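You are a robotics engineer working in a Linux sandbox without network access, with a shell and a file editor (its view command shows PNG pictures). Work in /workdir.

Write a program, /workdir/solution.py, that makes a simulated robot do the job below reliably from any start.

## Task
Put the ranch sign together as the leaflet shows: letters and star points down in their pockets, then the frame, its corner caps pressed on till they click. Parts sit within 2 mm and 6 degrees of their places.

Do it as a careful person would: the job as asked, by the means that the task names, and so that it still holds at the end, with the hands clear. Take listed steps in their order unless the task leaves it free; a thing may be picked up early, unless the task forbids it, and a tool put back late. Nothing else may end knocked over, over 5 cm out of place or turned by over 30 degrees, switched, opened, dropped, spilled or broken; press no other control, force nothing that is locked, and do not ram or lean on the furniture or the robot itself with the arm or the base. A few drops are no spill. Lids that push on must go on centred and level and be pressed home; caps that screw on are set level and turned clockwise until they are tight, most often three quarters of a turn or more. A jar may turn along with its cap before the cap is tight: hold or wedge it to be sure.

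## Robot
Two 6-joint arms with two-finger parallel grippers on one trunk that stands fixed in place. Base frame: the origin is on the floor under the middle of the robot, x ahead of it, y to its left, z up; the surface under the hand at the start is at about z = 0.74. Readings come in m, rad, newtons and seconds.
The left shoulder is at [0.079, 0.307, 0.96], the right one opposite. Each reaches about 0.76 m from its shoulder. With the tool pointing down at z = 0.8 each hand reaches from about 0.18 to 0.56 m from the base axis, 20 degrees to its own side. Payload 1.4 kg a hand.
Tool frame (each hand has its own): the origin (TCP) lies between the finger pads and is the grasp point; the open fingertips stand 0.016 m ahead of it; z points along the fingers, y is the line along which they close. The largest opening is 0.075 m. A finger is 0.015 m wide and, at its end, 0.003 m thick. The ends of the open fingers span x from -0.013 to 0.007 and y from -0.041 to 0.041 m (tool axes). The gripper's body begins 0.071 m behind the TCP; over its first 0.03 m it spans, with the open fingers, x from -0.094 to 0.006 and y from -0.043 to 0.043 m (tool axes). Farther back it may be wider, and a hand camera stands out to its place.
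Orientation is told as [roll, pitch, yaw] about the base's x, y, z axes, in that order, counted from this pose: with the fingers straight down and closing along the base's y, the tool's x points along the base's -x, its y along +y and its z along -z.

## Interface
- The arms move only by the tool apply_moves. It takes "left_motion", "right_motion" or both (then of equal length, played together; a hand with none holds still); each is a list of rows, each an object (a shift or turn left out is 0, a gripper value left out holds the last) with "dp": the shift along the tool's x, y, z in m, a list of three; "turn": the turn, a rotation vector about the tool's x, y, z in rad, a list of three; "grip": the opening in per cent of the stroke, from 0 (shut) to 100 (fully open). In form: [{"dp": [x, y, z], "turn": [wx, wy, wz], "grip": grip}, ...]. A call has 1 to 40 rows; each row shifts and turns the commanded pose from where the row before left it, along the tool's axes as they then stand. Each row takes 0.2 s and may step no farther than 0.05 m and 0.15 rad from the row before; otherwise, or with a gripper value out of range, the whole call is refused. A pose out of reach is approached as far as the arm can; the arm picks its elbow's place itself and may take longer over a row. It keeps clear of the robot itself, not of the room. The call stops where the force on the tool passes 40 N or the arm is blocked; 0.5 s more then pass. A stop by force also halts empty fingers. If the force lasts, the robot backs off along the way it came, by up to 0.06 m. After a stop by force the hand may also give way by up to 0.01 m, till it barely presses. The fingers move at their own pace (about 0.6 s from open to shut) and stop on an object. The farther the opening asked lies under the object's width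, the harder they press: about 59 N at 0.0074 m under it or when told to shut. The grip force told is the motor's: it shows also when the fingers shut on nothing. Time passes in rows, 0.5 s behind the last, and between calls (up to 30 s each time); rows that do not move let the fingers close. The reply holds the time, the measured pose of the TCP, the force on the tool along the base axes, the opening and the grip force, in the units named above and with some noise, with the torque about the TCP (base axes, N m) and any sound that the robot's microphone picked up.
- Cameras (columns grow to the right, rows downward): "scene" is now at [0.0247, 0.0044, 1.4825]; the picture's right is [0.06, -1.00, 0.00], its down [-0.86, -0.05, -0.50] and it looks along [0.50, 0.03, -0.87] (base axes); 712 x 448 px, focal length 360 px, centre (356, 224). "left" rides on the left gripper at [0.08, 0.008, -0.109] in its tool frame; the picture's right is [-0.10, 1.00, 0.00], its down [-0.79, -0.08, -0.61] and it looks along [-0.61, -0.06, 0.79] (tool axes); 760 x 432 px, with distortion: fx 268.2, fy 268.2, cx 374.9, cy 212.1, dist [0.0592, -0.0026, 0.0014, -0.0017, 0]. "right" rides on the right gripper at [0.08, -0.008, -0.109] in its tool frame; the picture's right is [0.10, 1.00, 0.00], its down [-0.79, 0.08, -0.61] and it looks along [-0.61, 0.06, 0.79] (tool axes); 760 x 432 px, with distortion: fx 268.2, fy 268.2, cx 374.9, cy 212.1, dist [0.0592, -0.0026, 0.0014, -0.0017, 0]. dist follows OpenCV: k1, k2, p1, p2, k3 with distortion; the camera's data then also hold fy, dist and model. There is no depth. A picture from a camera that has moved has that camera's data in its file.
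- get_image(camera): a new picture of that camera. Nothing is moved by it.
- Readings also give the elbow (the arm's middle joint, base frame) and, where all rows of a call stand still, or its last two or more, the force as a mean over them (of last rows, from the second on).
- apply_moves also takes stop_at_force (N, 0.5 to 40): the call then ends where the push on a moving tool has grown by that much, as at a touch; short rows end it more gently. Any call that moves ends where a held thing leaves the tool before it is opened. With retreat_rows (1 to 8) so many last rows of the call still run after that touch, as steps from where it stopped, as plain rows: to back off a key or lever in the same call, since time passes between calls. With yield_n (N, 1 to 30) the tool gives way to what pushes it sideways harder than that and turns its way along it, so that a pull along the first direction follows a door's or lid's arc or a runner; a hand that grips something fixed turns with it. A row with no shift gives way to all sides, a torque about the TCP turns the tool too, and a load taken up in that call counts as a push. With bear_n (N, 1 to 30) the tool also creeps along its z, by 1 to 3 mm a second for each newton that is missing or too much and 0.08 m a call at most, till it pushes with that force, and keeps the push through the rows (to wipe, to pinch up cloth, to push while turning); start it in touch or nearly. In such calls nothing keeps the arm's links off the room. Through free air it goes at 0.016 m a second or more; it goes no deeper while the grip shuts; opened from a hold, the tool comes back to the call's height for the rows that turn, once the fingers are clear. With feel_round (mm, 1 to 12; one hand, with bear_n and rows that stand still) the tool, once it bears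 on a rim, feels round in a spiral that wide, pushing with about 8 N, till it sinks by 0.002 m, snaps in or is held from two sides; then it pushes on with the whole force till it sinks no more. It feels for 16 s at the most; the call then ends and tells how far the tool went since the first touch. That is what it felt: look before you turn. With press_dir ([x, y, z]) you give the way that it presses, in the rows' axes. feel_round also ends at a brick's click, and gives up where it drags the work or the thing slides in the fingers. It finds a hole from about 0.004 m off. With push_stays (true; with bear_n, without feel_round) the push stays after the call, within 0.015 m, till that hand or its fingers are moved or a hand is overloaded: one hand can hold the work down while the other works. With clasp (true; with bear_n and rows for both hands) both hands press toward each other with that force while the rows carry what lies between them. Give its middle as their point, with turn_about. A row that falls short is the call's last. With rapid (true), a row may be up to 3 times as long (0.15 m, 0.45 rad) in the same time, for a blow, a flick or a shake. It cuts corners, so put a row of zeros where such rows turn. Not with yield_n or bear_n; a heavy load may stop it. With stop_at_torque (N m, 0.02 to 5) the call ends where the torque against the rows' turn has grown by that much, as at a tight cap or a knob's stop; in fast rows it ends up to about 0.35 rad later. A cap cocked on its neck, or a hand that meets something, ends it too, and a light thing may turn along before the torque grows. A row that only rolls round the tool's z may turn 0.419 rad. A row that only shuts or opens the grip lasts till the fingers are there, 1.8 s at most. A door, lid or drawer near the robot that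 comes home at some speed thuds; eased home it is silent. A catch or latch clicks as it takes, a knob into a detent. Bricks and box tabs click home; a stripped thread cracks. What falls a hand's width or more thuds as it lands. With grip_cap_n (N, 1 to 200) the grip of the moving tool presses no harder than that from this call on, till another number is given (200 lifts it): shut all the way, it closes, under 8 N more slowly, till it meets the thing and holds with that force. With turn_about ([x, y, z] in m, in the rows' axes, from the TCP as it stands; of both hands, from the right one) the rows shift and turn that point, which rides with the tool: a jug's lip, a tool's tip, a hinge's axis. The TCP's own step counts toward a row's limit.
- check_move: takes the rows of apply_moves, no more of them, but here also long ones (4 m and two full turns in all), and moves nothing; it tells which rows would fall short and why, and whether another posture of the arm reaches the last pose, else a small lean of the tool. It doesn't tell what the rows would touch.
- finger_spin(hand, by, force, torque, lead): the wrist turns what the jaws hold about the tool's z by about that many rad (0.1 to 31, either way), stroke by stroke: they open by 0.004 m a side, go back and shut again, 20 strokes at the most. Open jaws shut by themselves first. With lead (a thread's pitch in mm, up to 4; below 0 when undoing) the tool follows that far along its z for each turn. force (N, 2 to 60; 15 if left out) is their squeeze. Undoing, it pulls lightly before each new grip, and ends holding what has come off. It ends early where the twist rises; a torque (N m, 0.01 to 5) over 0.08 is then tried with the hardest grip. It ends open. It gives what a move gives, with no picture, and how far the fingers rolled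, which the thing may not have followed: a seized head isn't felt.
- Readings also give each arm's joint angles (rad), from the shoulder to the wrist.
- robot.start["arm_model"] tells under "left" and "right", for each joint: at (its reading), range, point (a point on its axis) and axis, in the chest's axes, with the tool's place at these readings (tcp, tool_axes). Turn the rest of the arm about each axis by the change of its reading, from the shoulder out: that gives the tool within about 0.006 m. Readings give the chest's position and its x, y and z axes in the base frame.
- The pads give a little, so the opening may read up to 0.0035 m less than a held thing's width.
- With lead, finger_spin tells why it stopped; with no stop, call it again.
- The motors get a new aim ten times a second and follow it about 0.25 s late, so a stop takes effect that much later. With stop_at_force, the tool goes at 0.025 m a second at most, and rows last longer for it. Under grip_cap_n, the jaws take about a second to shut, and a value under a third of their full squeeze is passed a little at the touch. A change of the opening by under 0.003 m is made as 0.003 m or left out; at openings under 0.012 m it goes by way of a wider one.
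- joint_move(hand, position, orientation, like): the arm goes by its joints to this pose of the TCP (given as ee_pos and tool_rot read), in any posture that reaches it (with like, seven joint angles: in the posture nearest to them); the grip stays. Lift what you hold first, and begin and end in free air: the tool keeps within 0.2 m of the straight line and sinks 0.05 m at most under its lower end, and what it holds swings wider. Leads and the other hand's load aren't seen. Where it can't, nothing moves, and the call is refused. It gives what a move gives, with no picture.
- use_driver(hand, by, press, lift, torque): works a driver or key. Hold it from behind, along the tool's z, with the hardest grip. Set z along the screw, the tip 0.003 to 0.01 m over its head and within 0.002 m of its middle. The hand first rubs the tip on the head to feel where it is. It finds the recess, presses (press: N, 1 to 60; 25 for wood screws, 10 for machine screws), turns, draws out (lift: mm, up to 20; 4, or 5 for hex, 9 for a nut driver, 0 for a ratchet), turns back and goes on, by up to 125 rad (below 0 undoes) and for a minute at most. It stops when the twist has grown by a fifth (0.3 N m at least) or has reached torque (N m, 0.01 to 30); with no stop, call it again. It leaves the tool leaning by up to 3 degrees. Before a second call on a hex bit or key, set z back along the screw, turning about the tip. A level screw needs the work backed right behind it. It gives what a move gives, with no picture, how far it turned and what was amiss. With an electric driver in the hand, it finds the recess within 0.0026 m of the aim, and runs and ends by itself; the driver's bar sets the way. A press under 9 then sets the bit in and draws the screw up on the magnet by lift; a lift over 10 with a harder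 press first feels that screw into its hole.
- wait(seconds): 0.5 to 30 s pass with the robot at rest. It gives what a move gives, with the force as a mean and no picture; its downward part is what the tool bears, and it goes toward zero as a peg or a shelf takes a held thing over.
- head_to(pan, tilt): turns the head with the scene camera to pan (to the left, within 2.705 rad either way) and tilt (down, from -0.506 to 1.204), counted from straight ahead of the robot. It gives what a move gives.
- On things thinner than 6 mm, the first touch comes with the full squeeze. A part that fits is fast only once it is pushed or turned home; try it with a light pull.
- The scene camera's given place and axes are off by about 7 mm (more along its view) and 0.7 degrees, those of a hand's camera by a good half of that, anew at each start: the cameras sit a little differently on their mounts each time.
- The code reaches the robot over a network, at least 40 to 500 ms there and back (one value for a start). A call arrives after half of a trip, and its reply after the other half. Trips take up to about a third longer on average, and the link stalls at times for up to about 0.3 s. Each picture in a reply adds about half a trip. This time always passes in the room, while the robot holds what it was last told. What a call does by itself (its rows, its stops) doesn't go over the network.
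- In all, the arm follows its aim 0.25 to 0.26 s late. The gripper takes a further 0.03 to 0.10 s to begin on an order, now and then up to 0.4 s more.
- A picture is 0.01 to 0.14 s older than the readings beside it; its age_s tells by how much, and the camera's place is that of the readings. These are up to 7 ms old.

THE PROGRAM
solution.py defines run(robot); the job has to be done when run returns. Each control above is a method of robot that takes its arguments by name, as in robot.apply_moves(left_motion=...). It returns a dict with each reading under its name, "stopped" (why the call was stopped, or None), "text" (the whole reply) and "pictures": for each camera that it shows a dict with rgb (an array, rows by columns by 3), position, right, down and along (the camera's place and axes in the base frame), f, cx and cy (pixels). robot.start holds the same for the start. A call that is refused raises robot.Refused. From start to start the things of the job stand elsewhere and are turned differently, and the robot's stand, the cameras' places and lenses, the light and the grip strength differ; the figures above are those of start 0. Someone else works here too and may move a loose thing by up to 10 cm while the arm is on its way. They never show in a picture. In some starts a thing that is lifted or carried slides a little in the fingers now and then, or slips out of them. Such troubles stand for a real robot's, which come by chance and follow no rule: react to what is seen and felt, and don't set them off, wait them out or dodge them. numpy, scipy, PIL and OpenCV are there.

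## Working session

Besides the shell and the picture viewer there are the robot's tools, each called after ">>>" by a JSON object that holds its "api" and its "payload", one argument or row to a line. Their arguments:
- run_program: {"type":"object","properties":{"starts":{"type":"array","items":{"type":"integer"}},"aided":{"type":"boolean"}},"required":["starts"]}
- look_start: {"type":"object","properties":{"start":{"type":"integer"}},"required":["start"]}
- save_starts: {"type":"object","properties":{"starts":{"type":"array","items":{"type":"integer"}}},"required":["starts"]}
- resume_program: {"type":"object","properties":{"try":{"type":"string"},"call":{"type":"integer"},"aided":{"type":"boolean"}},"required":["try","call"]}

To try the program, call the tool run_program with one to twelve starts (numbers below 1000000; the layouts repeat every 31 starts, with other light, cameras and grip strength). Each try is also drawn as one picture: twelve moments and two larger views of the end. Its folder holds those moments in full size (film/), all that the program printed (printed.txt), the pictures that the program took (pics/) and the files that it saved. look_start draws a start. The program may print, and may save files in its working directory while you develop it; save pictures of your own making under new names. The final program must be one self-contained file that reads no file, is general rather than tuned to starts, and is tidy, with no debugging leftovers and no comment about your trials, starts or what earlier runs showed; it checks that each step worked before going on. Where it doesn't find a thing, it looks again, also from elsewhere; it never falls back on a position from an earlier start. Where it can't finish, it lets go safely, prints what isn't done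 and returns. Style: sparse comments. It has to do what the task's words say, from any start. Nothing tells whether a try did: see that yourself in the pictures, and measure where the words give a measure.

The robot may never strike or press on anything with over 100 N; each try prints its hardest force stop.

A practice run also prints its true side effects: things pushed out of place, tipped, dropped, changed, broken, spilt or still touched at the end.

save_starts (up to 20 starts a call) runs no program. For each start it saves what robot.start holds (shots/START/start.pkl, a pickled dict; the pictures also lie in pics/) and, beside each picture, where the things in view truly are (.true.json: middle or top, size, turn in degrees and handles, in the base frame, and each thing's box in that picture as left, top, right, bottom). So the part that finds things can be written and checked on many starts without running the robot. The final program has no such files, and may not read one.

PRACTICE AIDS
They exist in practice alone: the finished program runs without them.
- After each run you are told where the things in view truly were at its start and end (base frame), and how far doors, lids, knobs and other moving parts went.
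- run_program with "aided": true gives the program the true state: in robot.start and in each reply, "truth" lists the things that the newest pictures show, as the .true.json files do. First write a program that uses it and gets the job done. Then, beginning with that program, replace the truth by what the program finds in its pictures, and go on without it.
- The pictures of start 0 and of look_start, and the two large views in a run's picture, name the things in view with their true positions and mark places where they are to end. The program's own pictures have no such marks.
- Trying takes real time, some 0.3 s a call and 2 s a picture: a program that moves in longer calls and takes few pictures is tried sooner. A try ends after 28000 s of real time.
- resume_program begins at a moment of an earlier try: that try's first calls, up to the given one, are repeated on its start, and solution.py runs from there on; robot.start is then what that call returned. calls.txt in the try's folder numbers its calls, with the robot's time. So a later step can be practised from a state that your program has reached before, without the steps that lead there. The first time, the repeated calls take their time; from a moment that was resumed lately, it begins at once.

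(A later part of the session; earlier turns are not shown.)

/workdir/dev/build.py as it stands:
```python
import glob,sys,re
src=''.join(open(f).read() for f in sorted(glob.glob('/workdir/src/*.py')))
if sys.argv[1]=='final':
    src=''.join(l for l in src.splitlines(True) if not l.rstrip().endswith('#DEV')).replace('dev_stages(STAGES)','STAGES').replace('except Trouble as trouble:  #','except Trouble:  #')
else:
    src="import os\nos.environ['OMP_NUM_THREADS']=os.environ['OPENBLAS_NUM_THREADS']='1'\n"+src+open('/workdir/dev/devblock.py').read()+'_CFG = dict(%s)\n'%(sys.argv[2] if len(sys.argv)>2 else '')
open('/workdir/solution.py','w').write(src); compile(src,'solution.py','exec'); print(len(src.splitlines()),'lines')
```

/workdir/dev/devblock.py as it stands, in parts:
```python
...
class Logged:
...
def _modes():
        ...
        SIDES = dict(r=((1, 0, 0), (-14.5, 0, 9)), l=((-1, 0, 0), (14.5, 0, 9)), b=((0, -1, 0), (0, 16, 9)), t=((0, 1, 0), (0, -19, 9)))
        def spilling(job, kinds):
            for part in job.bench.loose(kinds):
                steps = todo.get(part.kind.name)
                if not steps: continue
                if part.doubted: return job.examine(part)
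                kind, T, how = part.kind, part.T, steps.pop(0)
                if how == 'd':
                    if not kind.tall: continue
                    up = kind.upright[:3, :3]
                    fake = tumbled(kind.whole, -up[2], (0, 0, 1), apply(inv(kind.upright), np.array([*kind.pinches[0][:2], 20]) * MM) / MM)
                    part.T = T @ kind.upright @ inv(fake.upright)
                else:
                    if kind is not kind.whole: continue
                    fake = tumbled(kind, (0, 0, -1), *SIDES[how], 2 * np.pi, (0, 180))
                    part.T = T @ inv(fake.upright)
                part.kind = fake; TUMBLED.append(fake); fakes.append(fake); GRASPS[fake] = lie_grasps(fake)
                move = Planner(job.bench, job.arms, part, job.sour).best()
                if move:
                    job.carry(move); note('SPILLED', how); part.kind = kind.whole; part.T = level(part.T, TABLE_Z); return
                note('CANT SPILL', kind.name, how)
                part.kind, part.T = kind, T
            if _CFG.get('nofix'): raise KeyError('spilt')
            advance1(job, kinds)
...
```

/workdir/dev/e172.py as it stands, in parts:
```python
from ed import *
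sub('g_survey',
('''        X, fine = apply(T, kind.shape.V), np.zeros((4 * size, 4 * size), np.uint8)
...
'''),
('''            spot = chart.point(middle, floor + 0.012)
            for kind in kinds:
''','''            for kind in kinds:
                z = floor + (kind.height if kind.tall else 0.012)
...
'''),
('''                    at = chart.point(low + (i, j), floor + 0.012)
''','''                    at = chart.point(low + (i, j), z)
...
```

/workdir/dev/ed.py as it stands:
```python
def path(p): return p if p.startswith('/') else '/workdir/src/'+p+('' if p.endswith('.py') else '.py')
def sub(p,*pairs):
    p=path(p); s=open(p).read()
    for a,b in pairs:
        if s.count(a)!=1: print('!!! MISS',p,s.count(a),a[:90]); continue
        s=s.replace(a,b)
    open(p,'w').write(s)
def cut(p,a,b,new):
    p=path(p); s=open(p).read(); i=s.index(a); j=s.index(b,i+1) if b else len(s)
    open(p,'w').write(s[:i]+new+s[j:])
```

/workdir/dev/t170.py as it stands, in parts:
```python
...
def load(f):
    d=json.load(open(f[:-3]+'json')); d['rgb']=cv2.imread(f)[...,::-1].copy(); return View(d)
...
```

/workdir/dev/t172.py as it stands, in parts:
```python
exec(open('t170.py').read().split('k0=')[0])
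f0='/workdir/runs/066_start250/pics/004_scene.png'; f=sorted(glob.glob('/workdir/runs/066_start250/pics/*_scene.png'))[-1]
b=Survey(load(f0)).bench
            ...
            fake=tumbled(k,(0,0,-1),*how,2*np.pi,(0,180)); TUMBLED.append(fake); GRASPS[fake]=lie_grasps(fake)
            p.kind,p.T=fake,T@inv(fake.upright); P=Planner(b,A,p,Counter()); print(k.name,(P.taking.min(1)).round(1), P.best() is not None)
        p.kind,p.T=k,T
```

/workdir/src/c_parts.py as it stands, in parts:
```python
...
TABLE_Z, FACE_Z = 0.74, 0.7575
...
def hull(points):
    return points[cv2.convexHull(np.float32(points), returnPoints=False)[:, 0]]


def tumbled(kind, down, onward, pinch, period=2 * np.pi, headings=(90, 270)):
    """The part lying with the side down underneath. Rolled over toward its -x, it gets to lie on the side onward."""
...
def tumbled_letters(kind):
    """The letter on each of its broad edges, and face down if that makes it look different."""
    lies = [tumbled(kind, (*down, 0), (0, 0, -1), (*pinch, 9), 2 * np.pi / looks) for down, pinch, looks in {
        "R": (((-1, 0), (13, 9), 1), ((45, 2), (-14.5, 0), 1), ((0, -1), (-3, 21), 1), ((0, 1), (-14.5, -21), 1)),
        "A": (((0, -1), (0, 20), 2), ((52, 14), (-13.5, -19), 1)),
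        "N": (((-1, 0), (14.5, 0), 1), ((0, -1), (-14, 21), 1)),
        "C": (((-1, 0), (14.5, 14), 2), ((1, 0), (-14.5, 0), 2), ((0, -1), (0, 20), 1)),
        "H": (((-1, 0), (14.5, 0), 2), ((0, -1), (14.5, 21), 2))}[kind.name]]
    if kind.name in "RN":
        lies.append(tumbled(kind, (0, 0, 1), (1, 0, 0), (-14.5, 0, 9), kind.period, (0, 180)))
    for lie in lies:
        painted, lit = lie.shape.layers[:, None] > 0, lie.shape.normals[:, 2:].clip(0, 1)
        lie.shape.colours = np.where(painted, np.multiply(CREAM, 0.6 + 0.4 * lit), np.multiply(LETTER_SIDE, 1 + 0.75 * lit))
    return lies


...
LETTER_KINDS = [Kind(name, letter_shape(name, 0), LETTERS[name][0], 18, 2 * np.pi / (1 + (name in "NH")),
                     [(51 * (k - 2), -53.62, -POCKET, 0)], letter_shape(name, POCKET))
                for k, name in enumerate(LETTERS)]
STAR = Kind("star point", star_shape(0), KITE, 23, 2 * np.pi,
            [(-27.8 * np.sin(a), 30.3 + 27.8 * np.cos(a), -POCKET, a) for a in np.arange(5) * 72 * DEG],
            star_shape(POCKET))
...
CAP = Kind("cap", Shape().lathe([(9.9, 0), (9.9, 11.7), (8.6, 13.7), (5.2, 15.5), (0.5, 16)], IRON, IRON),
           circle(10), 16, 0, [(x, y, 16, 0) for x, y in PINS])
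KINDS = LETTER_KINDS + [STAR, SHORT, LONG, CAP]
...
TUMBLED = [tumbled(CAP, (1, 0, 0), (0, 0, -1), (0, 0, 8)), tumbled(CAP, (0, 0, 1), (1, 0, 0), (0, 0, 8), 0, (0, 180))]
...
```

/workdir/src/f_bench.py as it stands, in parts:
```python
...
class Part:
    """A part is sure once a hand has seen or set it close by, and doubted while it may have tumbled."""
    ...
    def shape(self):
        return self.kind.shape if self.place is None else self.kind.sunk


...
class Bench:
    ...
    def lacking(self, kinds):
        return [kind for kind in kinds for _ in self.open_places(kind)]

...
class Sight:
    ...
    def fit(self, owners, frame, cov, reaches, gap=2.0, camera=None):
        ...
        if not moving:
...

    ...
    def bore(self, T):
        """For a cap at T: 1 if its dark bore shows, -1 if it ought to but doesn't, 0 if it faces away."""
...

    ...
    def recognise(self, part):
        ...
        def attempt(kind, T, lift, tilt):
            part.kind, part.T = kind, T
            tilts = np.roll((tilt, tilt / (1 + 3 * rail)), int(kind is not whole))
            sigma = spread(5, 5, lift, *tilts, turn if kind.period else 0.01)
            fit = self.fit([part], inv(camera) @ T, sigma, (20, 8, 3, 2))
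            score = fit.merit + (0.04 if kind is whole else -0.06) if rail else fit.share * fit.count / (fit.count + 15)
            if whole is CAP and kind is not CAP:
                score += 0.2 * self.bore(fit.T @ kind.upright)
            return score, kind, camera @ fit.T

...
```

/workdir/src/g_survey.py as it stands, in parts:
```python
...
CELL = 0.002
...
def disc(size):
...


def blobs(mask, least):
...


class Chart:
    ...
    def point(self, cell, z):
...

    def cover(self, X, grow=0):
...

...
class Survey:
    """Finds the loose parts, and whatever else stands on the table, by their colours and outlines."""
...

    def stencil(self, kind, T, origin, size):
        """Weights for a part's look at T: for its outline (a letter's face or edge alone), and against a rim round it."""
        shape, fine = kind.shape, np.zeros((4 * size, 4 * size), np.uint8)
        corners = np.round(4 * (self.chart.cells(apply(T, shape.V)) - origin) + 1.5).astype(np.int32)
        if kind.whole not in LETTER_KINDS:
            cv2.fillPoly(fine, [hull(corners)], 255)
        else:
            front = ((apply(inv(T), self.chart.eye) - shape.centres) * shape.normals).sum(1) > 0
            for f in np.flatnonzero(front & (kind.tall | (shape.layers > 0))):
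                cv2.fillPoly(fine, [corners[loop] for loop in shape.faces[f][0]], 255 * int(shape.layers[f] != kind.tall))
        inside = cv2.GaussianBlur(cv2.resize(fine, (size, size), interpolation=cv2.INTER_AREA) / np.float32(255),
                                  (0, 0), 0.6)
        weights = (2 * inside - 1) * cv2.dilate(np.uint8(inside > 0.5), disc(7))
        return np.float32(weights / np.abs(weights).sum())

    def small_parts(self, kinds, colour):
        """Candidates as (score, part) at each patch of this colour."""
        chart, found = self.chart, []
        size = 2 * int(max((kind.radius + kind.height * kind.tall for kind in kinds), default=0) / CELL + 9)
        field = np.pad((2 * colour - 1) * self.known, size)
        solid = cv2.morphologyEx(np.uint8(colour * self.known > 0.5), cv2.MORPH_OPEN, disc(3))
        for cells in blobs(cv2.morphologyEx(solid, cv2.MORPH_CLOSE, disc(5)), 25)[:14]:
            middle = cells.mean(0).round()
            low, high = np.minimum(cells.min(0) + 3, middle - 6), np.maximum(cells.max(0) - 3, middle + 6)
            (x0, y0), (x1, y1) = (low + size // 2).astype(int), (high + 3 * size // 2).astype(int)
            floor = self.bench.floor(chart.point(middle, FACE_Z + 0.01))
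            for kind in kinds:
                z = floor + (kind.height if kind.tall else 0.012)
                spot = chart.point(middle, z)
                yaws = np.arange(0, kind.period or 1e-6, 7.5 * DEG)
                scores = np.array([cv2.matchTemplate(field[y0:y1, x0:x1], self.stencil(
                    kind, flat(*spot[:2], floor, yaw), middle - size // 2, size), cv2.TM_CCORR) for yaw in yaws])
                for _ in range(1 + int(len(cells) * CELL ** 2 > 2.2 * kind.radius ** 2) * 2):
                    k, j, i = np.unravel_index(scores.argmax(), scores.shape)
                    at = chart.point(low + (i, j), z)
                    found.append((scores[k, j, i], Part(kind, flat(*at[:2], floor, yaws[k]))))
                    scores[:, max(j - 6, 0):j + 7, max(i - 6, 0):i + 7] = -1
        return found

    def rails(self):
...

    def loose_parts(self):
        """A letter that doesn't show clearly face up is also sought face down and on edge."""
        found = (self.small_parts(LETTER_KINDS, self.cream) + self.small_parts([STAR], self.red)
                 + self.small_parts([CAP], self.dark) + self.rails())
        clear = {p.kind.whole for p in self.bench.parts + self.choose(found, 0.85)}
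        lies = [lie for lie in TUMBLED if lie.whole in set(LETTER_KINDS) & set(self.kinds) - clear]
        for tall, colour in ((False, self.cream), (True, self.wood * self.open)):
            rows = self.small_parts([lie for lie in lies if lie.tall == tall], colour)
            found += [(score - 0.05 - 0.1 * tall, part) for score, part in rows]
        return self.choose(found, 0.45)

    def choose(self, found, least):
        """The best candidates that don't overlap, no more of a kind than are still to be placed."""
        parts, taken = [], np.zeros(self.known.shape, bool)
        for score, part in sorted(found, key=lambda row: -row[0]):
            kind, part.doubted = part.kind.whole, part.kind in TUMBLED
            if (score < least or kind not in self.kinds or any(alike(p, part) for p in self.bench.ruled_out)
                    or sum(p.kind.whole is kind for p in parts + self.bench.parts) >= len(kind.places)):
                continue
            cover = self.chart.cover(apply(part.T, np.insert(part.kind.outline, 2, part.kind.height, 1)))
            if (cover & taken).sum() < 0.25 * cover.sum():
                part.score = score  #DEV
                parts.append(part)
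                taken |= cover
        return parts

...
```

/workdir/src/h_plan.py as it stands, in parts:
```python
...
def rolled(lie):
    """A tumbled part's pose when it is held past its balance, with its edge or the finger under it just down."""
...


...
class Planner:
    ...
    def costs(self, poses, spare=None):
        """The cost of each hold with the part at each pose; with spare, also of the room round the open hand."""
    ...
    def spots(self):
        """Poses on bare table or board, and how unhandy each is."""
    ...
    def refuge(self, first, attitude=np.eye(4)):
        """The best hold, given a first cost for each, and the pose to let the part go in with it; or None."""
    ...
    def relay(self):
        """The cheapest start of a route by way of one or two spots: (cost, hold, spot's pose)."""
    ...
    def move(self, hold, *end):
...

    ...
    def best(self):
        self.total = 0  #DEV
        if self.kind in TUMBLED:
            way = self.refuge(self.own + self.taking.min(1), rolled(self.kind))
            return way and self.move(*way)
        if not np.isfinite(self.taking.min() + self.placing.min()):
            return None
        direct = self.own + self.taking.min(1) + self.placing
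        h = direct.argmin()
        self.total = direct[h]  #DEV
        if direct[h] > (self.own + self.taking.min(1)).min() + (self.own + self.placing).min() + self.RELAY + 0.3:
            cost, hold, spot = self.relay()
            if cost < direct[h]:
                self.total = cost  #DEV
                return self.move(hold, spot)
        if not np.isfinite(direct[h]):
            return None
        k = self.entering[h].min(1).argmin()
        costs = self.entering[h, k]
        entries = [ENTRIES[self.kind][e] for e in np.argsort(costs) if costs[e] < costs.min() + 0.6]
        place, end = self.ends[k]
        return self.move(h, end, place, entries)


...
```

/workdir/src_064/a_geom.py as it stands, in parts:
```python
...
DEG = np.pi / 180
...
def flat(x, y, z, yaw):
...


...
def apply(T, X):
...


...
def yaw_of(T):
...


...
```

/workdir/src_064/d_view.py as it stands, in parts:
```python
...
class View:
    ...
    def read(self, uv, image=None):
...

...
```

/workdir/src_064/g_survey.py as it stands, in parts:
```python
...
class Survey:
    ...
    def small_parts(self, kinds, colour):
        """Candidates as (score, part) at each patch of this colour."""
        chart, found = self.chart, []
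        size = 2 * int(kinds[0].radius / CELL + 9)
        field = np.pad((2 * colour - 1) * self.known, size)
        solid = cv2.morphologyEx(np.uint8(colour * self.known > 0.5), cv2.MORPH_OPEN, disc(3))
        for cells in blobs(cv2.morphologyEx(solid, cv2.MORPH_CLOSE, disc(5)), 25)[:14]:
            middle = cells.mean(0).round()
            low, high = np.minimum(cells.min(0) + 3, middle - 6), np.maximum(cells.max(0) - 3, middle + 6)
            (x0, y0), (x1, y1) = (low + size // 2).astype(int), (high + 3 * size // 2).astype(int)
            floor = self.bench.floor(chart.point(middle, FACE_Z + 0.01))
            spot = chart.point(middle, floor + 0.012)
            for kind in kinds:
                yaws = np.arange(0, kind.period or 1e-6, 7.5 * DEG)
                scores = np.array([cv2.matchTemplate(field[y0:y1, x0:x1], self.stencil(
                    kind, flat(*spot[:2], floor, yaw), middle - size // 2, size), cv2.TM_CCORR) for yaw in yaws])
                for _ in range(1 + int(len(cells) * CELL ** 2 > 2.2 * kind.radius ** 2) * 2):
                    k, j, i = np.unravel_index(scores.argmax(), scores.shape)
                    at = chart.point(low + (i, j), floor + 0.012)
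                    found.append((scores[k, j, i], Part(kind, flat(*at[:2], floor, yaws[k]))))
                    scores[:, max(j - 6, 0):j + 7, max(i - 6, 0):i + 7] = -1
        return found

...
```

```bash
cd /workdir/dev; cat > e173.py <<'EOF'
from ed import *
cut('g_survey','    def stencil(self','        inside = cv2.GaussianBlur','''    def stencil(self, kind, T, origin, size):
        """Weights for a part's look at T: for its top or whole outline, and against a rim round it."""
        X, fine = apply(T, kind.shape.V), np.zeros((4 * size, 4 * size), np.uint8)
        cells = self.chart.cells(X) - origin
        loops = [cells[loop] for loop in kind.shape.faces[-1][0]] if kind.whole in LETTER_KINDS else [hull(cells)]
        cv2.fillPoly(fine, [np.round(4 * loop + 1.5).astype(np.int32) for loop in loops], 255)
''')
sub('g_survey',
("        size = 2 * int(max((kind.radius + kind.height * kind.tall for kind in kinds), default=0) / CELL + 9)\n","        size = 2 * int(kinds[0].radius / CELL + 9)\n"),
("""            for kind in kinds:
                z = floor + (kind.height if kind.tall else 0.012)
                spot = chart.point(middle, z)
""","""            spot = chart.point(middle, floor + 0.012)
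            for kind in kinds:
"""),
("at = chart.point(low + (i, j), z)","at = chart.point(low + (i, j), floor + 0.012)"))
cut('g_survey','    def loose_parts(self','    def choose(self','''    def standing(self, parts):
        """Candidates for letters on edge, at each patch of a letter's size that is nothing else."""
        chart, found = self.chart, []
        rest = (self.vivid | (np.maximum(self.wood, self.cream) > 0.5)) & self.known & self.open
        pockets = [Part(kind, self.bench.board @ T) for kind in LETTER_KINDS + [STAR] for T in kind.places]
        for part in parts + pockets:
            rest &= ~chart.cover(apply(part.T, part.kind.shape.V), 2)
        for cells in blobs(cv2.morphologyEx(np.uint8(rest), cv2.MORPH_OPEN, disc(5)), 150):
            middle, size = cv2.minEnclosingCircle(np.float32(cells))
            floor = self.bench.floor(chart.point(middle, FACE_Z + 0.02))
            T = flat(*chart.point(middle, floor + 0.023)[:2], floor, 0)
            wooden = self.wood[cells[:, 1], cells[:, 0]].mean()
            if size * CELL < 0.05 and wooden > 0.1:
                found += [(0.6 + 0.1 * wooden, Part(lie, T)) for lie in TUMBLED if lie.tall]
        return found

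    def loose_parts(self):
        """A letter that doesn't show clearly face up is also sought face down and on edge."""
        found = (self.small_parts(LETTER_KINDS, self.cream) + self.small_parts([STAR], self.red)
                 + self.small_parts([CAP], self.dark) + self.rails())
        unclear = set(LETTER_KINDS) - {p.kind.whole for p in self.bench.parts + self.choose(found, 0.85)}
        lies = [lie for lie in TUMBLED if lie.whole in unclear and not lie.tall]
        if lies:
            found += [(score - 0.05, part) for score, part in self.small_parts(lies, self.cream)]
        if unclear:
            found += self.standing([p for p in self.choose(found, 0.7) if p.kind.whole is not CAP])
        return self.choose(found, 0.45)

''')
sub('c_parts',
("""    if kind.name in "RN":
        lies.append(tumbled(kind, (0, 0, 1), (1, 0, 0), (-14.5, 0, 9), kind.period, (0, 180)))
""","""    if kind.name in "RN":
        lies.append(tumbled(kind, (0, 0, 1), (1, 0, 0), (-14.5, 0, 9), kind.period, (0, 180)))
"""))
EOF
PYTHONPATH=. python e173.py; cat > t173.py <<'EOF'
exec(open('t170.py').read().split('k0=')[0])
f0='/workdir/runs/066_start250/pics/004_scene.png'; f=sorted(glob.glob('/workdir/runs/066_start250/pics/*_scene.png'))[-1]
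b=Survey(load(f0)).bench
sv=Survey(load(f),b); t0=time.time()
parts=sv.loose_parts(); print(time.time()-t0)
print([(p.kind.name,(KINDS+TUMBLED).index(p.kind)-9,round(float(p.score),2),p.T[:2,3].round(3),round(yaw_of(p.T)/DEG)) for p in parts if p.kind.whole in LETTER_KINDS])
print({(round(float(s),2),*p.T[:2,3].round(3)) for s,p in sv.standing([p for p in parts if not p.kind.tall])})
for d in sorted(glob.glob('/workdir/runs/06[0-4]_start*'))[-14:]+sorted(glob.glob('/workdir/runs/05[89]_start*')):
    f=sorted(glob.glob(d+'/pics/*_scene.png'))
    f=[x for x in f if not x.endswith('000_scene.png')]
    if not f: continue
    sv=Survey(load(f[0]))
    if sv.camera is None: continue
    parts=sv.loose_parts()
    print(d[-12:],len(parts),[(p.kind.name,(KINDS+TUMBLED).index(p.kind)-9,round(float(p.score),2)) for p in parts if p.kind.whole in LETTER_KINDS and (p.score<.85 or p.doubted)], {(round(float(s),2),*map(float,p.T[:2,3].round(3))) for s,p in sv.standing([p for p in parts if not p.kind.tall])})
EOF
time python t173.py; head -20 t170.py
```

```text
0.9744472503662109
[('R', -9, 0.96, array([ 0.522, -0.185]), 135), ('N', -7, 0.93, array([ 0.357, -0.296]), 0), ('A', -8, 0.92, array([ 0.577, -0.338]), -83), ('C', 22, 0.67, array([ 0.466, -0.349]), 0), ('H', 25, 0.66, array([ 0.431, -0.233]), 0)]
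{(0.67, np.float64(0.466), np.float64(-0.349)), (0.66, np.float64(0.431), np.float64(-0.233))}
060_start249 18 [] set()
060_start250 18 [] set()
060_start251 18 [] set()
060_start252 18 [] set()
060_start253 18 [] set()
060_start254 18 [] set()
062_start252 16 [('R', 12, 0.68), ('A', -8, 0.62)] {(0.68, 0.513, 0.381)}
063_start252 18 [] set()
058_start244 18 [] set()
058_start245 18 [] set()
058_start246 18 [] set()
058_start247 18 [] set()
058_start248 18 [] set()
058_start301 18 [] set()
059_start248 17 [] set()
from common import *
new_room=room
src=open('/workdir/src_064/h_plan.py').read(); exec(src[src.index('def room('):src.index('def crowding')].replace('def room','def old_room'))
class FA: pass
def arms():
    out=[]
    for side in PARKS:
        a=FA(); a.side=side; a.sign=1 if side=='left' else -1; a.body=Body(a.sign); out.append(a)
    return out
def load(f):
    d=json.load(open(f[:-3]+'json')); d['rgb']=cv2.imread(f)[...,::-1].copy(); return View(d)
fs={}
for f in sorted(glob.glob('/workdir/runs/0[2-6]*/pics/004_scene.png')):
    r=f.split('/')[-3]
    if os.path.exists(f.replace('004','000')): fs[int(r.split('start')[1])%31]=f
k0=int(sys.argv[1])
for lay in sorted(fs)[k0::2]:
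    t0=time.time(); sv=Survey(load(fs[lay])); b=sv.bench; b.parts=sv.loose_parts(); b.others=sv.obstacles(b.parts); A=arms()
    out=[]
    for kinds in STAGES:
real	0m24.941s
user	0m24.374s
sys	0m0.209s
```

```bash
cd /workdir/dev; cat > e174.py <<'EOF'
from ed import *
sub('h_plan',("""            way = self.refuge(self.own + self.taking.min(1), rolled(self.kind))
            return way and self.move(*way)
""","""            way = self.refuge(self.own + self.taking.min(1), rolled(self.kind))
            if way or self.kind.whole not in LETTER_KINDS:
                return way and self.move(*way)
            self.placing = self.costs(self.spots()[0] @ rolled(self.kind)).min((1, 2))
            cost, *way = self.relay()
            return self.move(*way) if np.isfinite(cost) else None
"""))
sub('f_bench',("""            if whole is CAP and kind is not CAP:
                score += 0.2 * self.bore(fit.T @ kind.upright)
""","""            if kind is not whole:
                score += 0.2 * self.bore(fit.T @ kind.upright) if whole is CAP else -0.04 * (whole in LETTER_KINDS)
"""))
sub('/workdir/dev/devblock.py',("""        def spilling(job, kinds):
""","""        def spilling(job, kinds):
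            name = next((n for n in todo if any(k.name == n for k in job.bench.lacking(kinds))), None)
            if name is None: raise KeyError('done')
            kinds = [k for k in kinds if k.name == name]
"""))
EOF
PYTHONPATH=. python e174.py; sed -i 's/^rows=.*$//; s/^print(\[(p.kind.name,TUMBLED.index(p.kind),round(float(s).*$//' t172.py; sed -i 's/P.best() is not None)/(lambda m: m and (round(tilt_of(m.end)\/DEG), round(m.grasp.lean\/DEG)))(P.best()))/' t172.py; time python t172.py | tail -6; python build.py dev "stages=[0],until=420,spill={'R':'ld','H':'b','A':'r','N':'rd'}"
```

```text
R [inf inf inf inf inf inf inf inf inf inf inf inf inf inf inf inf inf inf inf inf 0.2 0.  0.  0.  0.  0.  2.4 0.5 0.8 inf inf inf inf inf inf inf] (0, 10)
R [inf inf inf inf inf inf inf inf inf inf inf inf inf inf inf inf 3.  2.5 0.6 0.5 inf inf inf inf inf inf inf inf inf 1.1 0.6 0.3 0.1 0.  0.6 2.4] (82, -30)
N [inf inf inf inf inf inf inf inf inf inf inf inf inf inf inf inf inf inf inf inf inf inf inf inf inf inf inf inf 0.  0.  0.  0.1 1.1 inf inf inf] (82, 28)
N [inf inf inf inf inf inf inf inf inf inf inf inf inf inf inf inf inf inf inf inf 0.  0.  0.  0.  0.4 inf inf inf inf inf inf inf inf inf inf inf] (0, 10)
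A [inf inf inf inf inf inf inf inf inf inf inf inf inf inf inf inf inf inf 0.2 0.2 0.3 0.8 inf inf inf inf inf inf inf inf 0.7 0.3 0.2 0.1 0.1 inf] (82, -30)
A [inf inf inf inf inf inf inf inf inf inf inf inf inf inf inf inf inf inf inf inf inf 2.3 0.4 0.2 0.1 0.1 0.5 0.1 0.2 0.4 2.5 inf inf inf inf inf] (0, 0)
2584 lines
real	0m3.857s
user	0m3.507s
sys	0m0.185s
```

>>> {"api": "run_program", "payload": {
  "starts": [250,246,253],
  "aided": true
}}

```text
start 250: the program ran to its end; ended at 434 s after 230 calls; force stops 0; side effects: none; picture: runs/067_start250/film.png
truly, at the start (base frame, m): wooden r letter middle [0.509, -0.17, 0.749], turned 137.0 degrees; wooden a letter middle [0.562, -0.321, 0.749], turned -78.0 degrees; wooden n letter middle [0.344, -0.28, 0.749], turned 177.0 degrees; wooden c letter middle [0.337, -0.372, 0.749], turned 179.0 degrees; wooden h letter middle [0.46, -0.279, 0.749], turned -9.0 degrees; star point middle [0.41, -0.393, 0.751], turned -5.0 degrees; star point middle [0.611, -0.21, 0.751], turned -172.0 degrees; star point middle [0.275, -0.101, 0.751], turned 150.0 degrees; star point middle [0.273, -0.168, 0.751], turned 79.0 degrees; star point middle [0.762, -0.216, 0.751], turned 23.0 degrees; short frame rail middle [0.363, 0.282, 0.748], turned 6.0 degrees; long frame rail middle [0.441, 0.403, 0.748], turned -179.0 degrees; short frame rail middle [0.395, 0.35, 0.748], turned 5.0 degrees; long frame rail middle [0.476, 0.505, 0.748], turned 12.0 degrees; corner cap middle [0.544, -0.393, 0.748], turned 42.0 degrees; corner cap middle [0.336, -0.169, 0.748], turned 61.0 degrees
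truly, at the end (base frame, m): wooden r letter middle [0.454, 0.151, 0.767], turned -170.0 degrees; wooden a letter middle [0.562, -0.321, 0.749], turned -78.0 degrees; wooden n letter middle [0.344, -0.28, 0.749], turned 177.0 degrees; wooden c letter middle [0.337, -0.372, 0.749], turned 179.0 degrees; wooden h letter middle [0.46, -0.279, 0.749], turned -9.0 degrees; star point middle [0.41, -0.393, 0.751], turned -5.0 degrees; star point middle [0.611, -0.21, 0.751], turned -172.0 degrees; star point middle [0.275, -0.101, 0.751], turned 150.0 degrees; star point middle [0.273, -0.168, 0.751], turned 79.0 degrees; star point middle [0.762, -0.216, 0.751], turned 23.0 degrees; short frame rail middle [0.363, 0.282, 0.748], turned 6.0 degrees; long frame rail middle [0.441, 0.403, 0.748], turned -179.0 degrees; short frame rail middle [0.395, 0.35, 0.748], turned 5.0 degrees; long frame rail middle [0.476, 0.505, 0.748], turned 12.0 degrees; corner cap middle [0.544, -0.393, 0.748], turned 42.0 degrees; corner cap middle [0.336, -0.169, 0.748], turned 61.0 degrees
CRASH

start 246: the program ran to its end; ended at 386 s after 176 calls; force stops 0; side effects: none; picture: runs/067_start246/film.png
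truly, at the start (base frame, m): wooden r letter middle [0.739, -0.162, 0.749], turned -149.0 degrees; wooden a letter middle [0.314, -0.033, 0.749], turned -43.0 degrees; wooden n letter middle [0.368, -0.24, 0.749], turned 76.0 degrees; wooden c letter middle [0.365, -0.15, 0.749], turned 132.0 degrees; wooden h letter middle [0.34, -0.303, 0.749], turned -89.0 degrees; star point middle [0.54, -0.348, 0.751], turned -77.0 degrees; star point middle [0.633, -0.285, 0.751], turned 132.0 degrees; star point middle [0.581, -0.415, 0.751], turned 114.0 degrees; star point middle [0.503, -0.216, 0.751], turned 95.0 degrees; star point middle [0.287, -0.162, 0.751], turned -143.0 degrees; short frame rail middle [0.453, 0.328, 0.748], turned -10.0 degrees; long frame rail middle [0.545, 0.445, 0.748], turned 4.0 degrees; short frame rail middle [0.47, 0.393, 0.748], turned 1.0 degrees; long frame rail middle [0.49, 0.597, 0.748], turned -144.0 degrees; corner cap middle [0.399, -0.294, 0.748], turned 9.0 degrees; corner cap middle [0.497, -0.148, 0.748], turned 171.0 degrees
truly, at the end (base frame, m): wooden r letter middle [0.431, 0.203, 0.762], turned -90.0 degrees; wooden a letter middle [0.431, 0.152, 0.762], turned -89.0 degrees; wooden n letter middle [0.43, 0.1, 0.762], turned 90.0 degrees; wooden c letter middle [0.365, -0.15, 0.749], turned 132.0 degrees; wooden h letter middle [0.431, -0.001, 0.762], turned 90.0 degrees; star point middle [0.54, -0.348, 0.751], turned -77.0 degrees; star point middle [0.633, -0.285, 0.751], turned 132.0 degrees; star point middle [0.581, -0.415, 0.751], turned 114.0 degrees; star point middle [0.503, -0.216, 0.751], turned 95.0 degrees; star point middle [0.287, -0.162, 0.751], turned -143.0 degrees; short frame rail middle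 [0.453, 0.328, 0.748], turned -10.0 degrees; long frame rail middle [0.545, 0.445, 0.748], turned 4.0 degrees; short frame rail middle [0.47, 0.393, 0.748], turned 1.0 degrees; long frame rail middle [0.49, 0.597, 0.748], turned -144.0 degrees; corner cap middle [0.399, -0.294, 0.748], turned 9.0 degrees; corner cap middle [0.497, -0.148, 0.748], turned 171.0 degrees
CRASH

start 253: the program ran to its end; ended at 466 s after 176 calls; force stops 0; side effects: none; picture: runs/067_start253/film.png
truly, at the start (base frame, m): wooden r letter middle [0.386, -0.212, 0.749], turned -158.0 degrees; wooden a letter middle [0.476, -0.068, 0.749], turned -81.0 degrees; wooden n letter middle [0.35, -0.11, 0.749], turned -165.0 degrees; wooden c letter middle [0.306, -0.027, 0.749], turned 82.0 degrees; wooden h letter middle [0.383, -0.343, 0.749], turned -90.0 degrees; star point middle [0.447, -0.188, 0.751], turned -20.0 degrees; star point middle [0.526, -0.2, 0.751], turned 61.0 degrees; star point middle [0.485, -0.395, 0.751], turned -66.0 degrees; star point middle [0.306, -0.265, 0.751], turned 103.0 degrees; star point middle [0.552, -0.082, 0.751], turned 154.0 degrees; short frame rail middle [0.409, 0.371, 0.748], turned 168.0 degrees; long frame rail middle [0.59, 0.517, 0.748], turned 2.0 degrees; short frame rail middle [0.496, 0.464, 0.748], turned 1.0 degrees; long frame rail middle [0.642, 0.625, 0.748], turned -2.0 degrees; corner cap middle [0.602, -0.195, 0.748], turned 109.0 degrees; corner cap middle [0.784, -0.182, 0.748], turned 14.0 degrees
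truly, at the end (base frame, m): wooden r letter middle [0.384, -0.11, 0.749], turned 69.0 degrees; wooden a letter middle [0.476, -0.068, 0.749], turned -81.0 degrees; wooden n letter middle [0.431, 0.253, 0.765], turned 90.0 degrees; wooden c letter middle [0.306, -0.027, 0.749], turned 82.0 degrees; wooden h letter middle [0.383, -0.343, 0.749], turned -90.0 degrees; star point middle [0.451, -0.189, 0.751], turned -17.0 degrees; star point middle [0.526, -0.2, 0.751], turned 61.0 degrees; star point middle [0.485, -0.395, 0.751], turned -66.0 degrees; star point middle [0.306, -0.265, 0.751], turned 103.0 degrees; star point middle [0.552, -0.082, 0.751], turned 154.0 degrees; short frame rail middle [0.409, 0.371, 0.748], turned 168.0 degrees; long frame rail middle [0.59, 0.517, 0.748], turned 2.0 degrees; short frame rail middle [0.496, 0.464, 0.748], turned 1.0 degrees; long frame rail middle [0.642, 0.625, 0.748], turned -2.0 degrees; corner cap middle [0.602, -0.195, 0.748], turned 109.0 degrees; corner cap middle [0.784, -0.182, 0.748], turned 14.0 degrees
CRASH
```

```bash
cd /workdir; for s in 250 246 253; do echo == $s; sed -e 's/#[0-9]* //g; s/b0\.[0-9]*\/[0-9]* d[0-9.]* //g; s/np.float64//g' runs/067_start$s/out.txt | grep -v '^  File\|^    \|^Traceback' | cut -c1-330 | head -90; done
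```

```text
== 250
look [0.45 0.035] 18 3 True []
4 R right lean 28 to None calibrated right 4
p0.81/265 [-0.2 -1.2 1.4] over [-1.3 0.5 -1.6] p0.54/196 [0.3 0. 0. ] miss [0.9 0.2 0.6] w-0.5 w-1.0 
down [ 1.5 1. 0.1 0.3 -0.6 -0.2]
SPILLED l
look [0.45 0.035] 18 3 True [('R', 21, 0.65, True)]
51 EXAMINE R [ 0.471 -0.067] calibrated left 4
r [(0.62, 13), (0.62, 13), (0.29, 14), (0.25, 13)] lean 0.63 1 is 13 TRUTH z0.7780 tilt 90
69 R right lean 10 to None p0.93/170 [1.2 0.4 1.8] over [-2.6 -2.2 -2.7] p0.78/134 [ 0.1 0.2 -0.1] miss [-0.8 -1.8 -1.9] miss [-0.3 0.3 -1.8] w-0.2 w-0.8 
down [-1.1 0.1 -0.1 0.1 0.1 -0. ]
STOP stopped in row 3 (right hand): the held thing left the tool; the commanded pose is now the measured one

TROUBLE stopped in row 3 (right hand): the held thing left the tool; the commanded pose is now the measured one
SPILLED d
look [0.45 0.035] 18 2 True [('R', 25, 0.9, True)]
114 EXAMINE R [0.458 0.126] r [(0.69, 17), (0.69, 17), (0.68, 17), (0.34, 0)] is 17 TRUTH z0.7670 tilt 180
120 R left lean 0 to None (resync [-7.2 2.1 3.5 -0.4 -0.4 -0.3] )
r [(0.61, 17), (0.6, 17), (0.59, 17), (0.33, 0)] lean 0.59 1 p0.68/272 [-1.3 3.8 0.7] over [-0.3 1. -0. ] p0.68/331 [0.2 0.2 0.2] miss [ 0.4 -0.3 -0.4] w-0.5 w-1.0 
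down [-0.7 -0.1 0.2 -0. 0.1 -0. ]
161 R left lean 0 to None r [(0.72, 17), (0.72, 17), (0.72, 17), (0.37, 0)] p0.79/309 [ 0.3 -0.5 0.2] over [-0.5 0.2 -0.7] p0.75/362 [-0.1 -0. 0. ] miss [-0. -0.2 -0.6] w-0.5 w-1.0 
down [-1. 0.1 -0.3 -0. 0.2 0.1]
192 R left lean 0 to None r [(0.76, 17), (0.75, 17), (0.75, 17), (0.39, 0)] p0.78/307 [-0.3 -0.4 -0.1] over [-0. -0.4 -0.3] p0.74/353 [-0.1 0.1 0.1] miss [-0.6 -0. -0.6] w-0.3 w-0.9 
down [-0.2 0.5 -0.4 0.1 -0. -0.1]
222 R left lean 0 to None r [(0.7, 17), (0.7, 17), (0.69, 17), (0.35, 0)] p0.83/325 [-0. -0.8 0.1] over [-1.5 0.9 -1.1] p0.73/350 [-0.2 -0.2 -0. ] miss [ 0.4 0.5 -0.5] w-0.4 w-1.0 
down [-0.3 0.6 -0.5 0.1 -0.1 -0.2]
252 R left lean 0 to None r [(0.68, 17), (0.67, 17), (0.67, 17), (0.32, 0)] p0.81/318 [-0.1 0.2 0.2] over [-0.7 1. 0.3] p0.73/352 [-0.1 -0. 0.1] miss [-0.3 0. -0.4] w-0.5 w-1.0 
down [-0.7 -0. -0.3 0. 0.2 0.1]
281 R left lean 0 to None r [(0.66, 17), (0.66, 17), (0.65, 17), (0.31, 0)] lean 0.65 1 p0.79/314 [ 0. -0.1 0.1] over [-0.1 -0.2 -0.7] p0.74/356 [-0. -0. 0.1] miss [-0.1 -0.4 0.9] w-0.4 w-1.0 
down [-2.2 1.8 -0.3 0.2 0.6 0.1]
312 R left lean 0 to None r [(0.77, 17), (0.76, 17), (0.76, 17), (0.4, 0)] p0.78/310 [-0.1 -1. -0.3] over [-1.6 -0.3 -0.7] p0.79/380 [-0.2 -0.2 -0. ] miss [-0.7 1.2 -1.5] w-0.5 w-1.0 
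down [-1.3 -0.3 -0.1 0. -0.1 -0. ]
342 R left lean 0 to None r [(0.68, 17), (0.68, 17), (0.67, 17), (0.36, 0)] p0.72/284 [ 0.2 0.4 -0. ] over [-1.9 0.6 -1.4] p0.75/360 [-0. 0.2 0.1] miss [ 0.3 -0.5 0.4] w-0.3 w-1.0 
down [-0.6 0.9 -0.3 0.1 0.1 0.1]
372 R left lean 0 to None r [(0.73, 17), (0.73, 17), (0.72, 17), (0.39, 0)] p0.78/309 [ 0.4 -0.7 0.1] over [-2.2 0.8 -0.6] p0.76/374 [-0.1 -0.3 -0.1] miss [-2.4 1.1 -2.1] miss [ 0.6 -0.3 0.4] w-0.3 w-1.0 
down [ 0.2 0.2 -0.2 -0. -0.1 0.1]
404 R left lean 0 to None r [(0.7, 17), (0.69, 17), (0.69, 17), (0.33, 0)] p0.78/309 [0.5 0.2 0. ] over [-0.1 0.8 -0. ] p0.69/338 [-0. -0.1 0.1] miss [-1.4 0.1 0.2] w-0.4 w-1.0 
down [-1. 1.2 -0.5 0.1 0.2 -0. ]
KeyError: 'time is up'

real 643 cpu 129 clock 433.5
== 246
look [0.486 0.094] 18 2 True []
CANT SPILL R l
4 DRAG R right 52 [ 0.741 -0.166] [-20.  3.25 18. ] calibrated right 4
(via 21 0 ) b0.00/0 p0.72/308 [-0.2 1.8 1.1] p0.69/230 [-0.4 -0.1 -0.1] over [-0.212 -1.923 9.815] on [-0.986 0.231 -2.597] off [-42.987 -24.602 -0.865]
look [0.486 0.094] 18 2 True [('R', 0, 0.96, True)]
44 EXAMINE R [ 0.702 -0.19 ] r [(0.74, 0), (0.74, 0), (0.74, 0), (0.51, 17)] is 0 TRUTH z0.7490 tilt 0
50 DRAG R right 47 [ 0.705 -0.187] [-20. 6.5 18. ] b0.00/0 p0.73/299 [1.7 0.5 0.3] p0.67/255 [-0.1 0.1 -0.1] over [-0.378 0.342 8.509] on [-0.53 -0.045 -2.652] off [-43.146 -24.705 -0.256]
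look [0.486 0.094] 18 2 True [('R', 0, 0.97, True)]
80 EXAMINE R [ 0.664 -0.212] r [(0.7, 0), (0.7, 0), (0.69, 0), (0.5, 17)] is 0 TRUTH z0.7490 tilt 0
86 R right lean 46 to None p0.76/368 [ 4.6 -0.2 0. ] over [ 0.6 -0.2 0.7] p0.74/317 [ 0.1 0.2 -0.1] miss [-0.7 -0.4 -1.2] w-0.4 w-1.0 
h0.73 [-1. -0.3 1.6 0.6 0. 0.4] down [-1.1 0.6 -0.9 0.1 -0.2 -0.3]
116 R left lean 0 to 0 calibrated left 4
p0.88/347 [1.1 0.8 0.2] over [ 0.1 -0.2 0.9] p0.82/393 [ 0.1 -0. -0.1] miss [ 0.6 -0. 0.5] w-0.4 w-1.2 
  try 0 h0.87 [ 0.2 -0.1 0. 0.5 -0.7 0.3] end [ 1.5 0.1 -0.8 -0.1 -0.3 -0. ] TRUTH z0.7620 tilt 1 HOME
s0.83/320 rise -0.4   LEFT True TRUTH z0.7620 tilt 0
163 H right lean 0 to None p0.88/307 [-0.8 0.1 1.4] over [0.2 1.2 1. ] p0.78/330 [-0. 0.4 -0. ] miss [0.8 1.5 0.1] w-0.4 w-1.0 
down [ 1.9 -0.4 0.3 -0.2 -0.6 0. ]
SPILLED b
192 H left lean 0 to 0 p0.21/78 [0. 0. 0.] p0.24/89 [0. 0. 0.] 
TROUBLE the part isn't where it was
look [0.486 0.094] 18 2 True [('H', 4, 0.94, True)]
207 EXAMINE H [0.307 0.072] r [(0.74, 0), (0.74, 0), (0.74, 0), (0.22, 0)] is 0 TRUTH z0.7490 tilt 0
212 H left lean 10 to 0 p0.85/305 [0.6 0.6 0.1] over [ 0. -1.5 0.9] p0.83/361 [-0. -0.1 0.1] miss [0.7 0.3 1. ] w-0.4 w-1.2 
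  try 0 h0.76 [-0.1 -0. -1.5 0.4 -0. -0.2] end [ 2.7 -2.1 0.6 -0.4 -0.4 0.1] TRUTH z0.7620 tilt 0 HOME
s0.84/289 rise -0.4   LEFT True TRUTH z0.7620 tilt 0
251 A left lean 28 to None p0.77/198 [-0.4 1. 2.1] over [-0.1 -0.7 1.6] p0.65/184 [-0.2 0.2 -0.2] miss [ 0.2 1.1 -0.2] STOP stopped in row 1 (left hand): the held thing left the tool; the commanded pose is now the measured one

TROUBLE stopped in row 1 (left hand): the held thing left the tool; the commanded pose is now the measured one
SPILLED r
look [0.486 0.094] 18 2 True [('A', 1, 0.94, True)]
269 EXAMINE A [ 0.324 -0.037] r [(0.68, 0), (0.68, 0), (0.68, 0), (0.34, 0)] is 0 TRUTH z0.7490 tilt 0
275 A left lean 0 to 0 (via 21 0 ) p0.85/251 [-0.6 0.1 0.2] over [0.7 0.3 0.3] p0.70/256 [ 0.2 -0.2 -0.2] miss [ 0.7 1.2 -0.4] w-0.9 w-1.3 
  try 0 h0.74 [-0.6 -0.3 -0.3 1. -0.4 1.4] end [ 2. 0.4 -0.9 0.2 -0.5 -0.1] TRUTH z0.7620 tilt 0 HOME
s0.86/246 rise 0.1   LEFT True TRUTH z0.7620 tilt 0
309 N right lean 35 to None p0.84/263 [ 0.8 -0.9 1.3] over [-1.4 0.3 0.4] p0.75/250 [ 0.2 0.1 -0. ] miss [-4.1 -0.3 -0.2] miss [1.5 1. 1.5] w-0.8 w-1.2 
STOP stopped in row 7 (right hand): the held thing left the tool; the commanded pose is now the measured one

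TROUBLE stopped in row 7 (right hand): the held thing left the tool; the commanded pose is now the measured one
SPILLED r
look [0.486 0.094] 18 2 True [('N', 2, 0.96, True), ('cap', 8, 0.62, False)]
335 EXAMINE N [ 0.366 -0.297] b0.00/0 r [(0.73, 0), (0.73, 0), (0.72, 0), (0.46, 22)] is 0 TRUTH z0.7490 tilt 0
344 N right lean 28 to 0 p0.73/289 [-4.2 1. -0.8] over [-0.6 0.6 -0.4] p0.70/318 [ 0.2 0.1 -0.1] miss [0.7 1.1 0. ] w-0.6 w-1.2 
  try 1 h0.66|0.65 [ 0.1 -0.2 0. -0.1 -0.3 0.1] end [-1.5 -1.5 0.5 -0.3 -0. 0.1] TRUTH z0.7620 tilt 0 HOME
s0.85/319 rise 0.0   LEFT True TRUTH z0.7620 tilt 0
KeyError: 'done'

real 514 cpu 45 clock 385.7
== 253
look [0.494 0.16 ] 18 2 True []
4 R right lean 35 to None calibrated right 4
p0.77/255 [0.4 0.2 0.3] over [ 0.4 -0.5 -0.9] p0.72/261 [-0. -0.4 -0.2] miss [-0. -1.4 -1. ] w-0.5 w-1.0 
b0.00/0 down [-0.4 0.5 0.2 -0.3 -0.3 -0.6]
SPILLED l
look [0.494 0.16 ] 18 2 True [('R', 21, 0.67, True)]
50 EXAMINE R [ 0.357 -0.181] calibrated left 4
b0.00/0 r [(0.44, 13), (0.43, 13), (0.18, 14), (0.18, 14)] lean 0.42 2 is 13 TRUTH z0.7600 tilt 90
68 R right lean 0 to None p0.84/270 [7.6 0.4 2.1] over [-1.6 0.3 -0.7] p0.73/176 [-0.1 0. -0.3] miss [-0.4 1.6 0.9] w-0.2 w-0.8 
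down [-1. 0.4 -0.8 -0.2 0.3 0.1]
SPILLED d
look [0.494 0.16 ] 17 2 True []
113 EXAMINE R [0.541 0.276] r [(0.18, 17), (0.18, 14), (0.15, 14), (0.14, 0)] lean 0.68 12 is 17 
118 R left lean 28 to None r [(0.1, 0), (0.08, 29), (0.07, 0), (0.07, 0)] lean 0.10 3 p0.16/44 [0. 0. 0.] p0.15/38 [0. 0. 0.] 
TROUBLE the part isn't where it was
look [0.494 0.16 ] 17 2 True []
146 EXAMINE R [0.549 0.277] r [(0.14, 15), (0.14, 0), (0.13, 0), (0.08, 17)] lean 0.16 7 r [(0.18, 15), (0.15, 15), (0.13, 16), (0.12, 0)] lean 0.17 4 RULED OUT 
look [0.494 0.16 ] 17 2 True []
search [('R', 0.69, array([ 0.361, -0.101]))]
178 EXAMINE R [ 0.361 -0.101] r [(0.34, 0), (0.32, 0), (0.2, 17), (0.2, 14)] lean 0.37 4 r [(0.75, 0), (0.74, 0), (0.58, 17), (0.45, 17)] is 0 
192 R left lean 0 to 0 p0.72/89 [-0.8 0.2 0.7] over [-0.7 2.3 -2.1] p0.67/99 [ 0.1 0.1 -0.1] miss [-2.5 1.5 -3.2] miss [ 2.1 -0.5 1.9] w-0.4 w-0.8 
  try 0 h0.32|0.33 [ 1.4 -0.1 -1.5 0.2 -0.4 -0.7] end [-0.1 -1.5 2.3 -0.6 -0.3 0.4]  HOME
s0.34/128 rise 3.9 s0.45/140 rise 6.1 inspected R 0 1
s0.43/137 rise 4.9 inspected R 0 1
LOOSE R 
  LEFT False 
243 EXAMINE R [0.439 0.261] r [(0.39, 0), (0.33, 14), (0.3, 0), (0.29, 0)] lean 0.42 10 r [(0.38, 0), (0.38, 0), (0.37, 17), (0.36, 17)] lean 0.42 9 RULED OUT 
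look [0.494 0.16 ] 17 2 True [('N', 2, 0.87, True)]
search [('R', 0.66, array([ 0.396, -0.336]))]
274 EXAMINE R [ 0.396 -0.336] b0.00/0 r [(0.68, 0), (0.68, 0), (0.62, 0), (0.6, 17)] is 0 
look [0.494 0.16 ] 17 2 True [('N', 2, 0.87, True)]
293 EXAMINE R [ 0.395 -0.34 ] HEARD thud r [(0.42, 17), (0.39, 0), (0.38, 17), (0.25, 15)] lean 0.46 2 r [(0.36, 17), (0.36, 17), (0.3, 0), (0.3, 0)] lean 0.37 0 RULED OUT 
look [0.494 0.16 ] 18 2 True [('R', 25, 0.88, True), ('N', 2, 0.87, True)]
317 EXAMINE R [ 0.511 -0.3 ] r [(0.58, 17), (0.58, 17), (0.58, 17), (0.36, 0)] lean 0.58 1 is 17 TRUTH z0.7490 tilt 180
322 R right lean 0 to None b0.00/0 r [(0.77, 17), (0.76, 17), (0.76, 17), (0.37, 0)] b0.00/0 p0.86/336 [-2.2 -4.1 0. ] over [-2.3 1. -4. ] p0.74/350 [-0. -0.1 0.2] miss [-1. 0.9 -0.4] w-0.4 w-1.0 
down [-0.6 -1. 1.5 -0.2 0.2 0.3]
361 R right lean 28 to None r [(0.59, 17), (0.59, 17), (0.58, 17), (0.35, 0)] lean 0.49 3 p0.64/200 [ 3.3 -0.2 -0.6] over [ 1.3 -1.4 0. ] p0.57/190 [-0.3 -0. 0.1] miss [-0.5 -0.2 -0.4] w-0.6 w-1.1 
down [ 0.4 0.4 0.7 0.2 -0. 0.2]
look [0.494 0.16 ] 18 2 True [('N', 2, 0.87, True), ('R', 21, 0.66, True)]
408 EXAMINE R [ 0.362 -0.106] r [(0.69, 14), (0.68, 14), (0.37, 14), (0.36, 13)] is 14 TRUTH z0.7590 tilt 90
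415 R right lean 0 to None r [(0.73, 14), (0.73, 14), (0.7, 14), (0.69, 14)] p0.70/206 [ 2.2 0.6 -0.8] over [-0.4 -0.5 0.3] p0.44/92 [ 0.1 -0. -0.2] miss [-1.2 -1. 0.7] w-0.2 w-0.8 
down [-1.7 -0.8 -0.5 -0.1 0.1 -0.2]
look [0.494 0.16 ] 18 2 True [('R', 0, 0.96, True), ('N', 2, 0.87, True)]
KeyError: 'time is up'

real 726 cpu 154 clock 465.8
```

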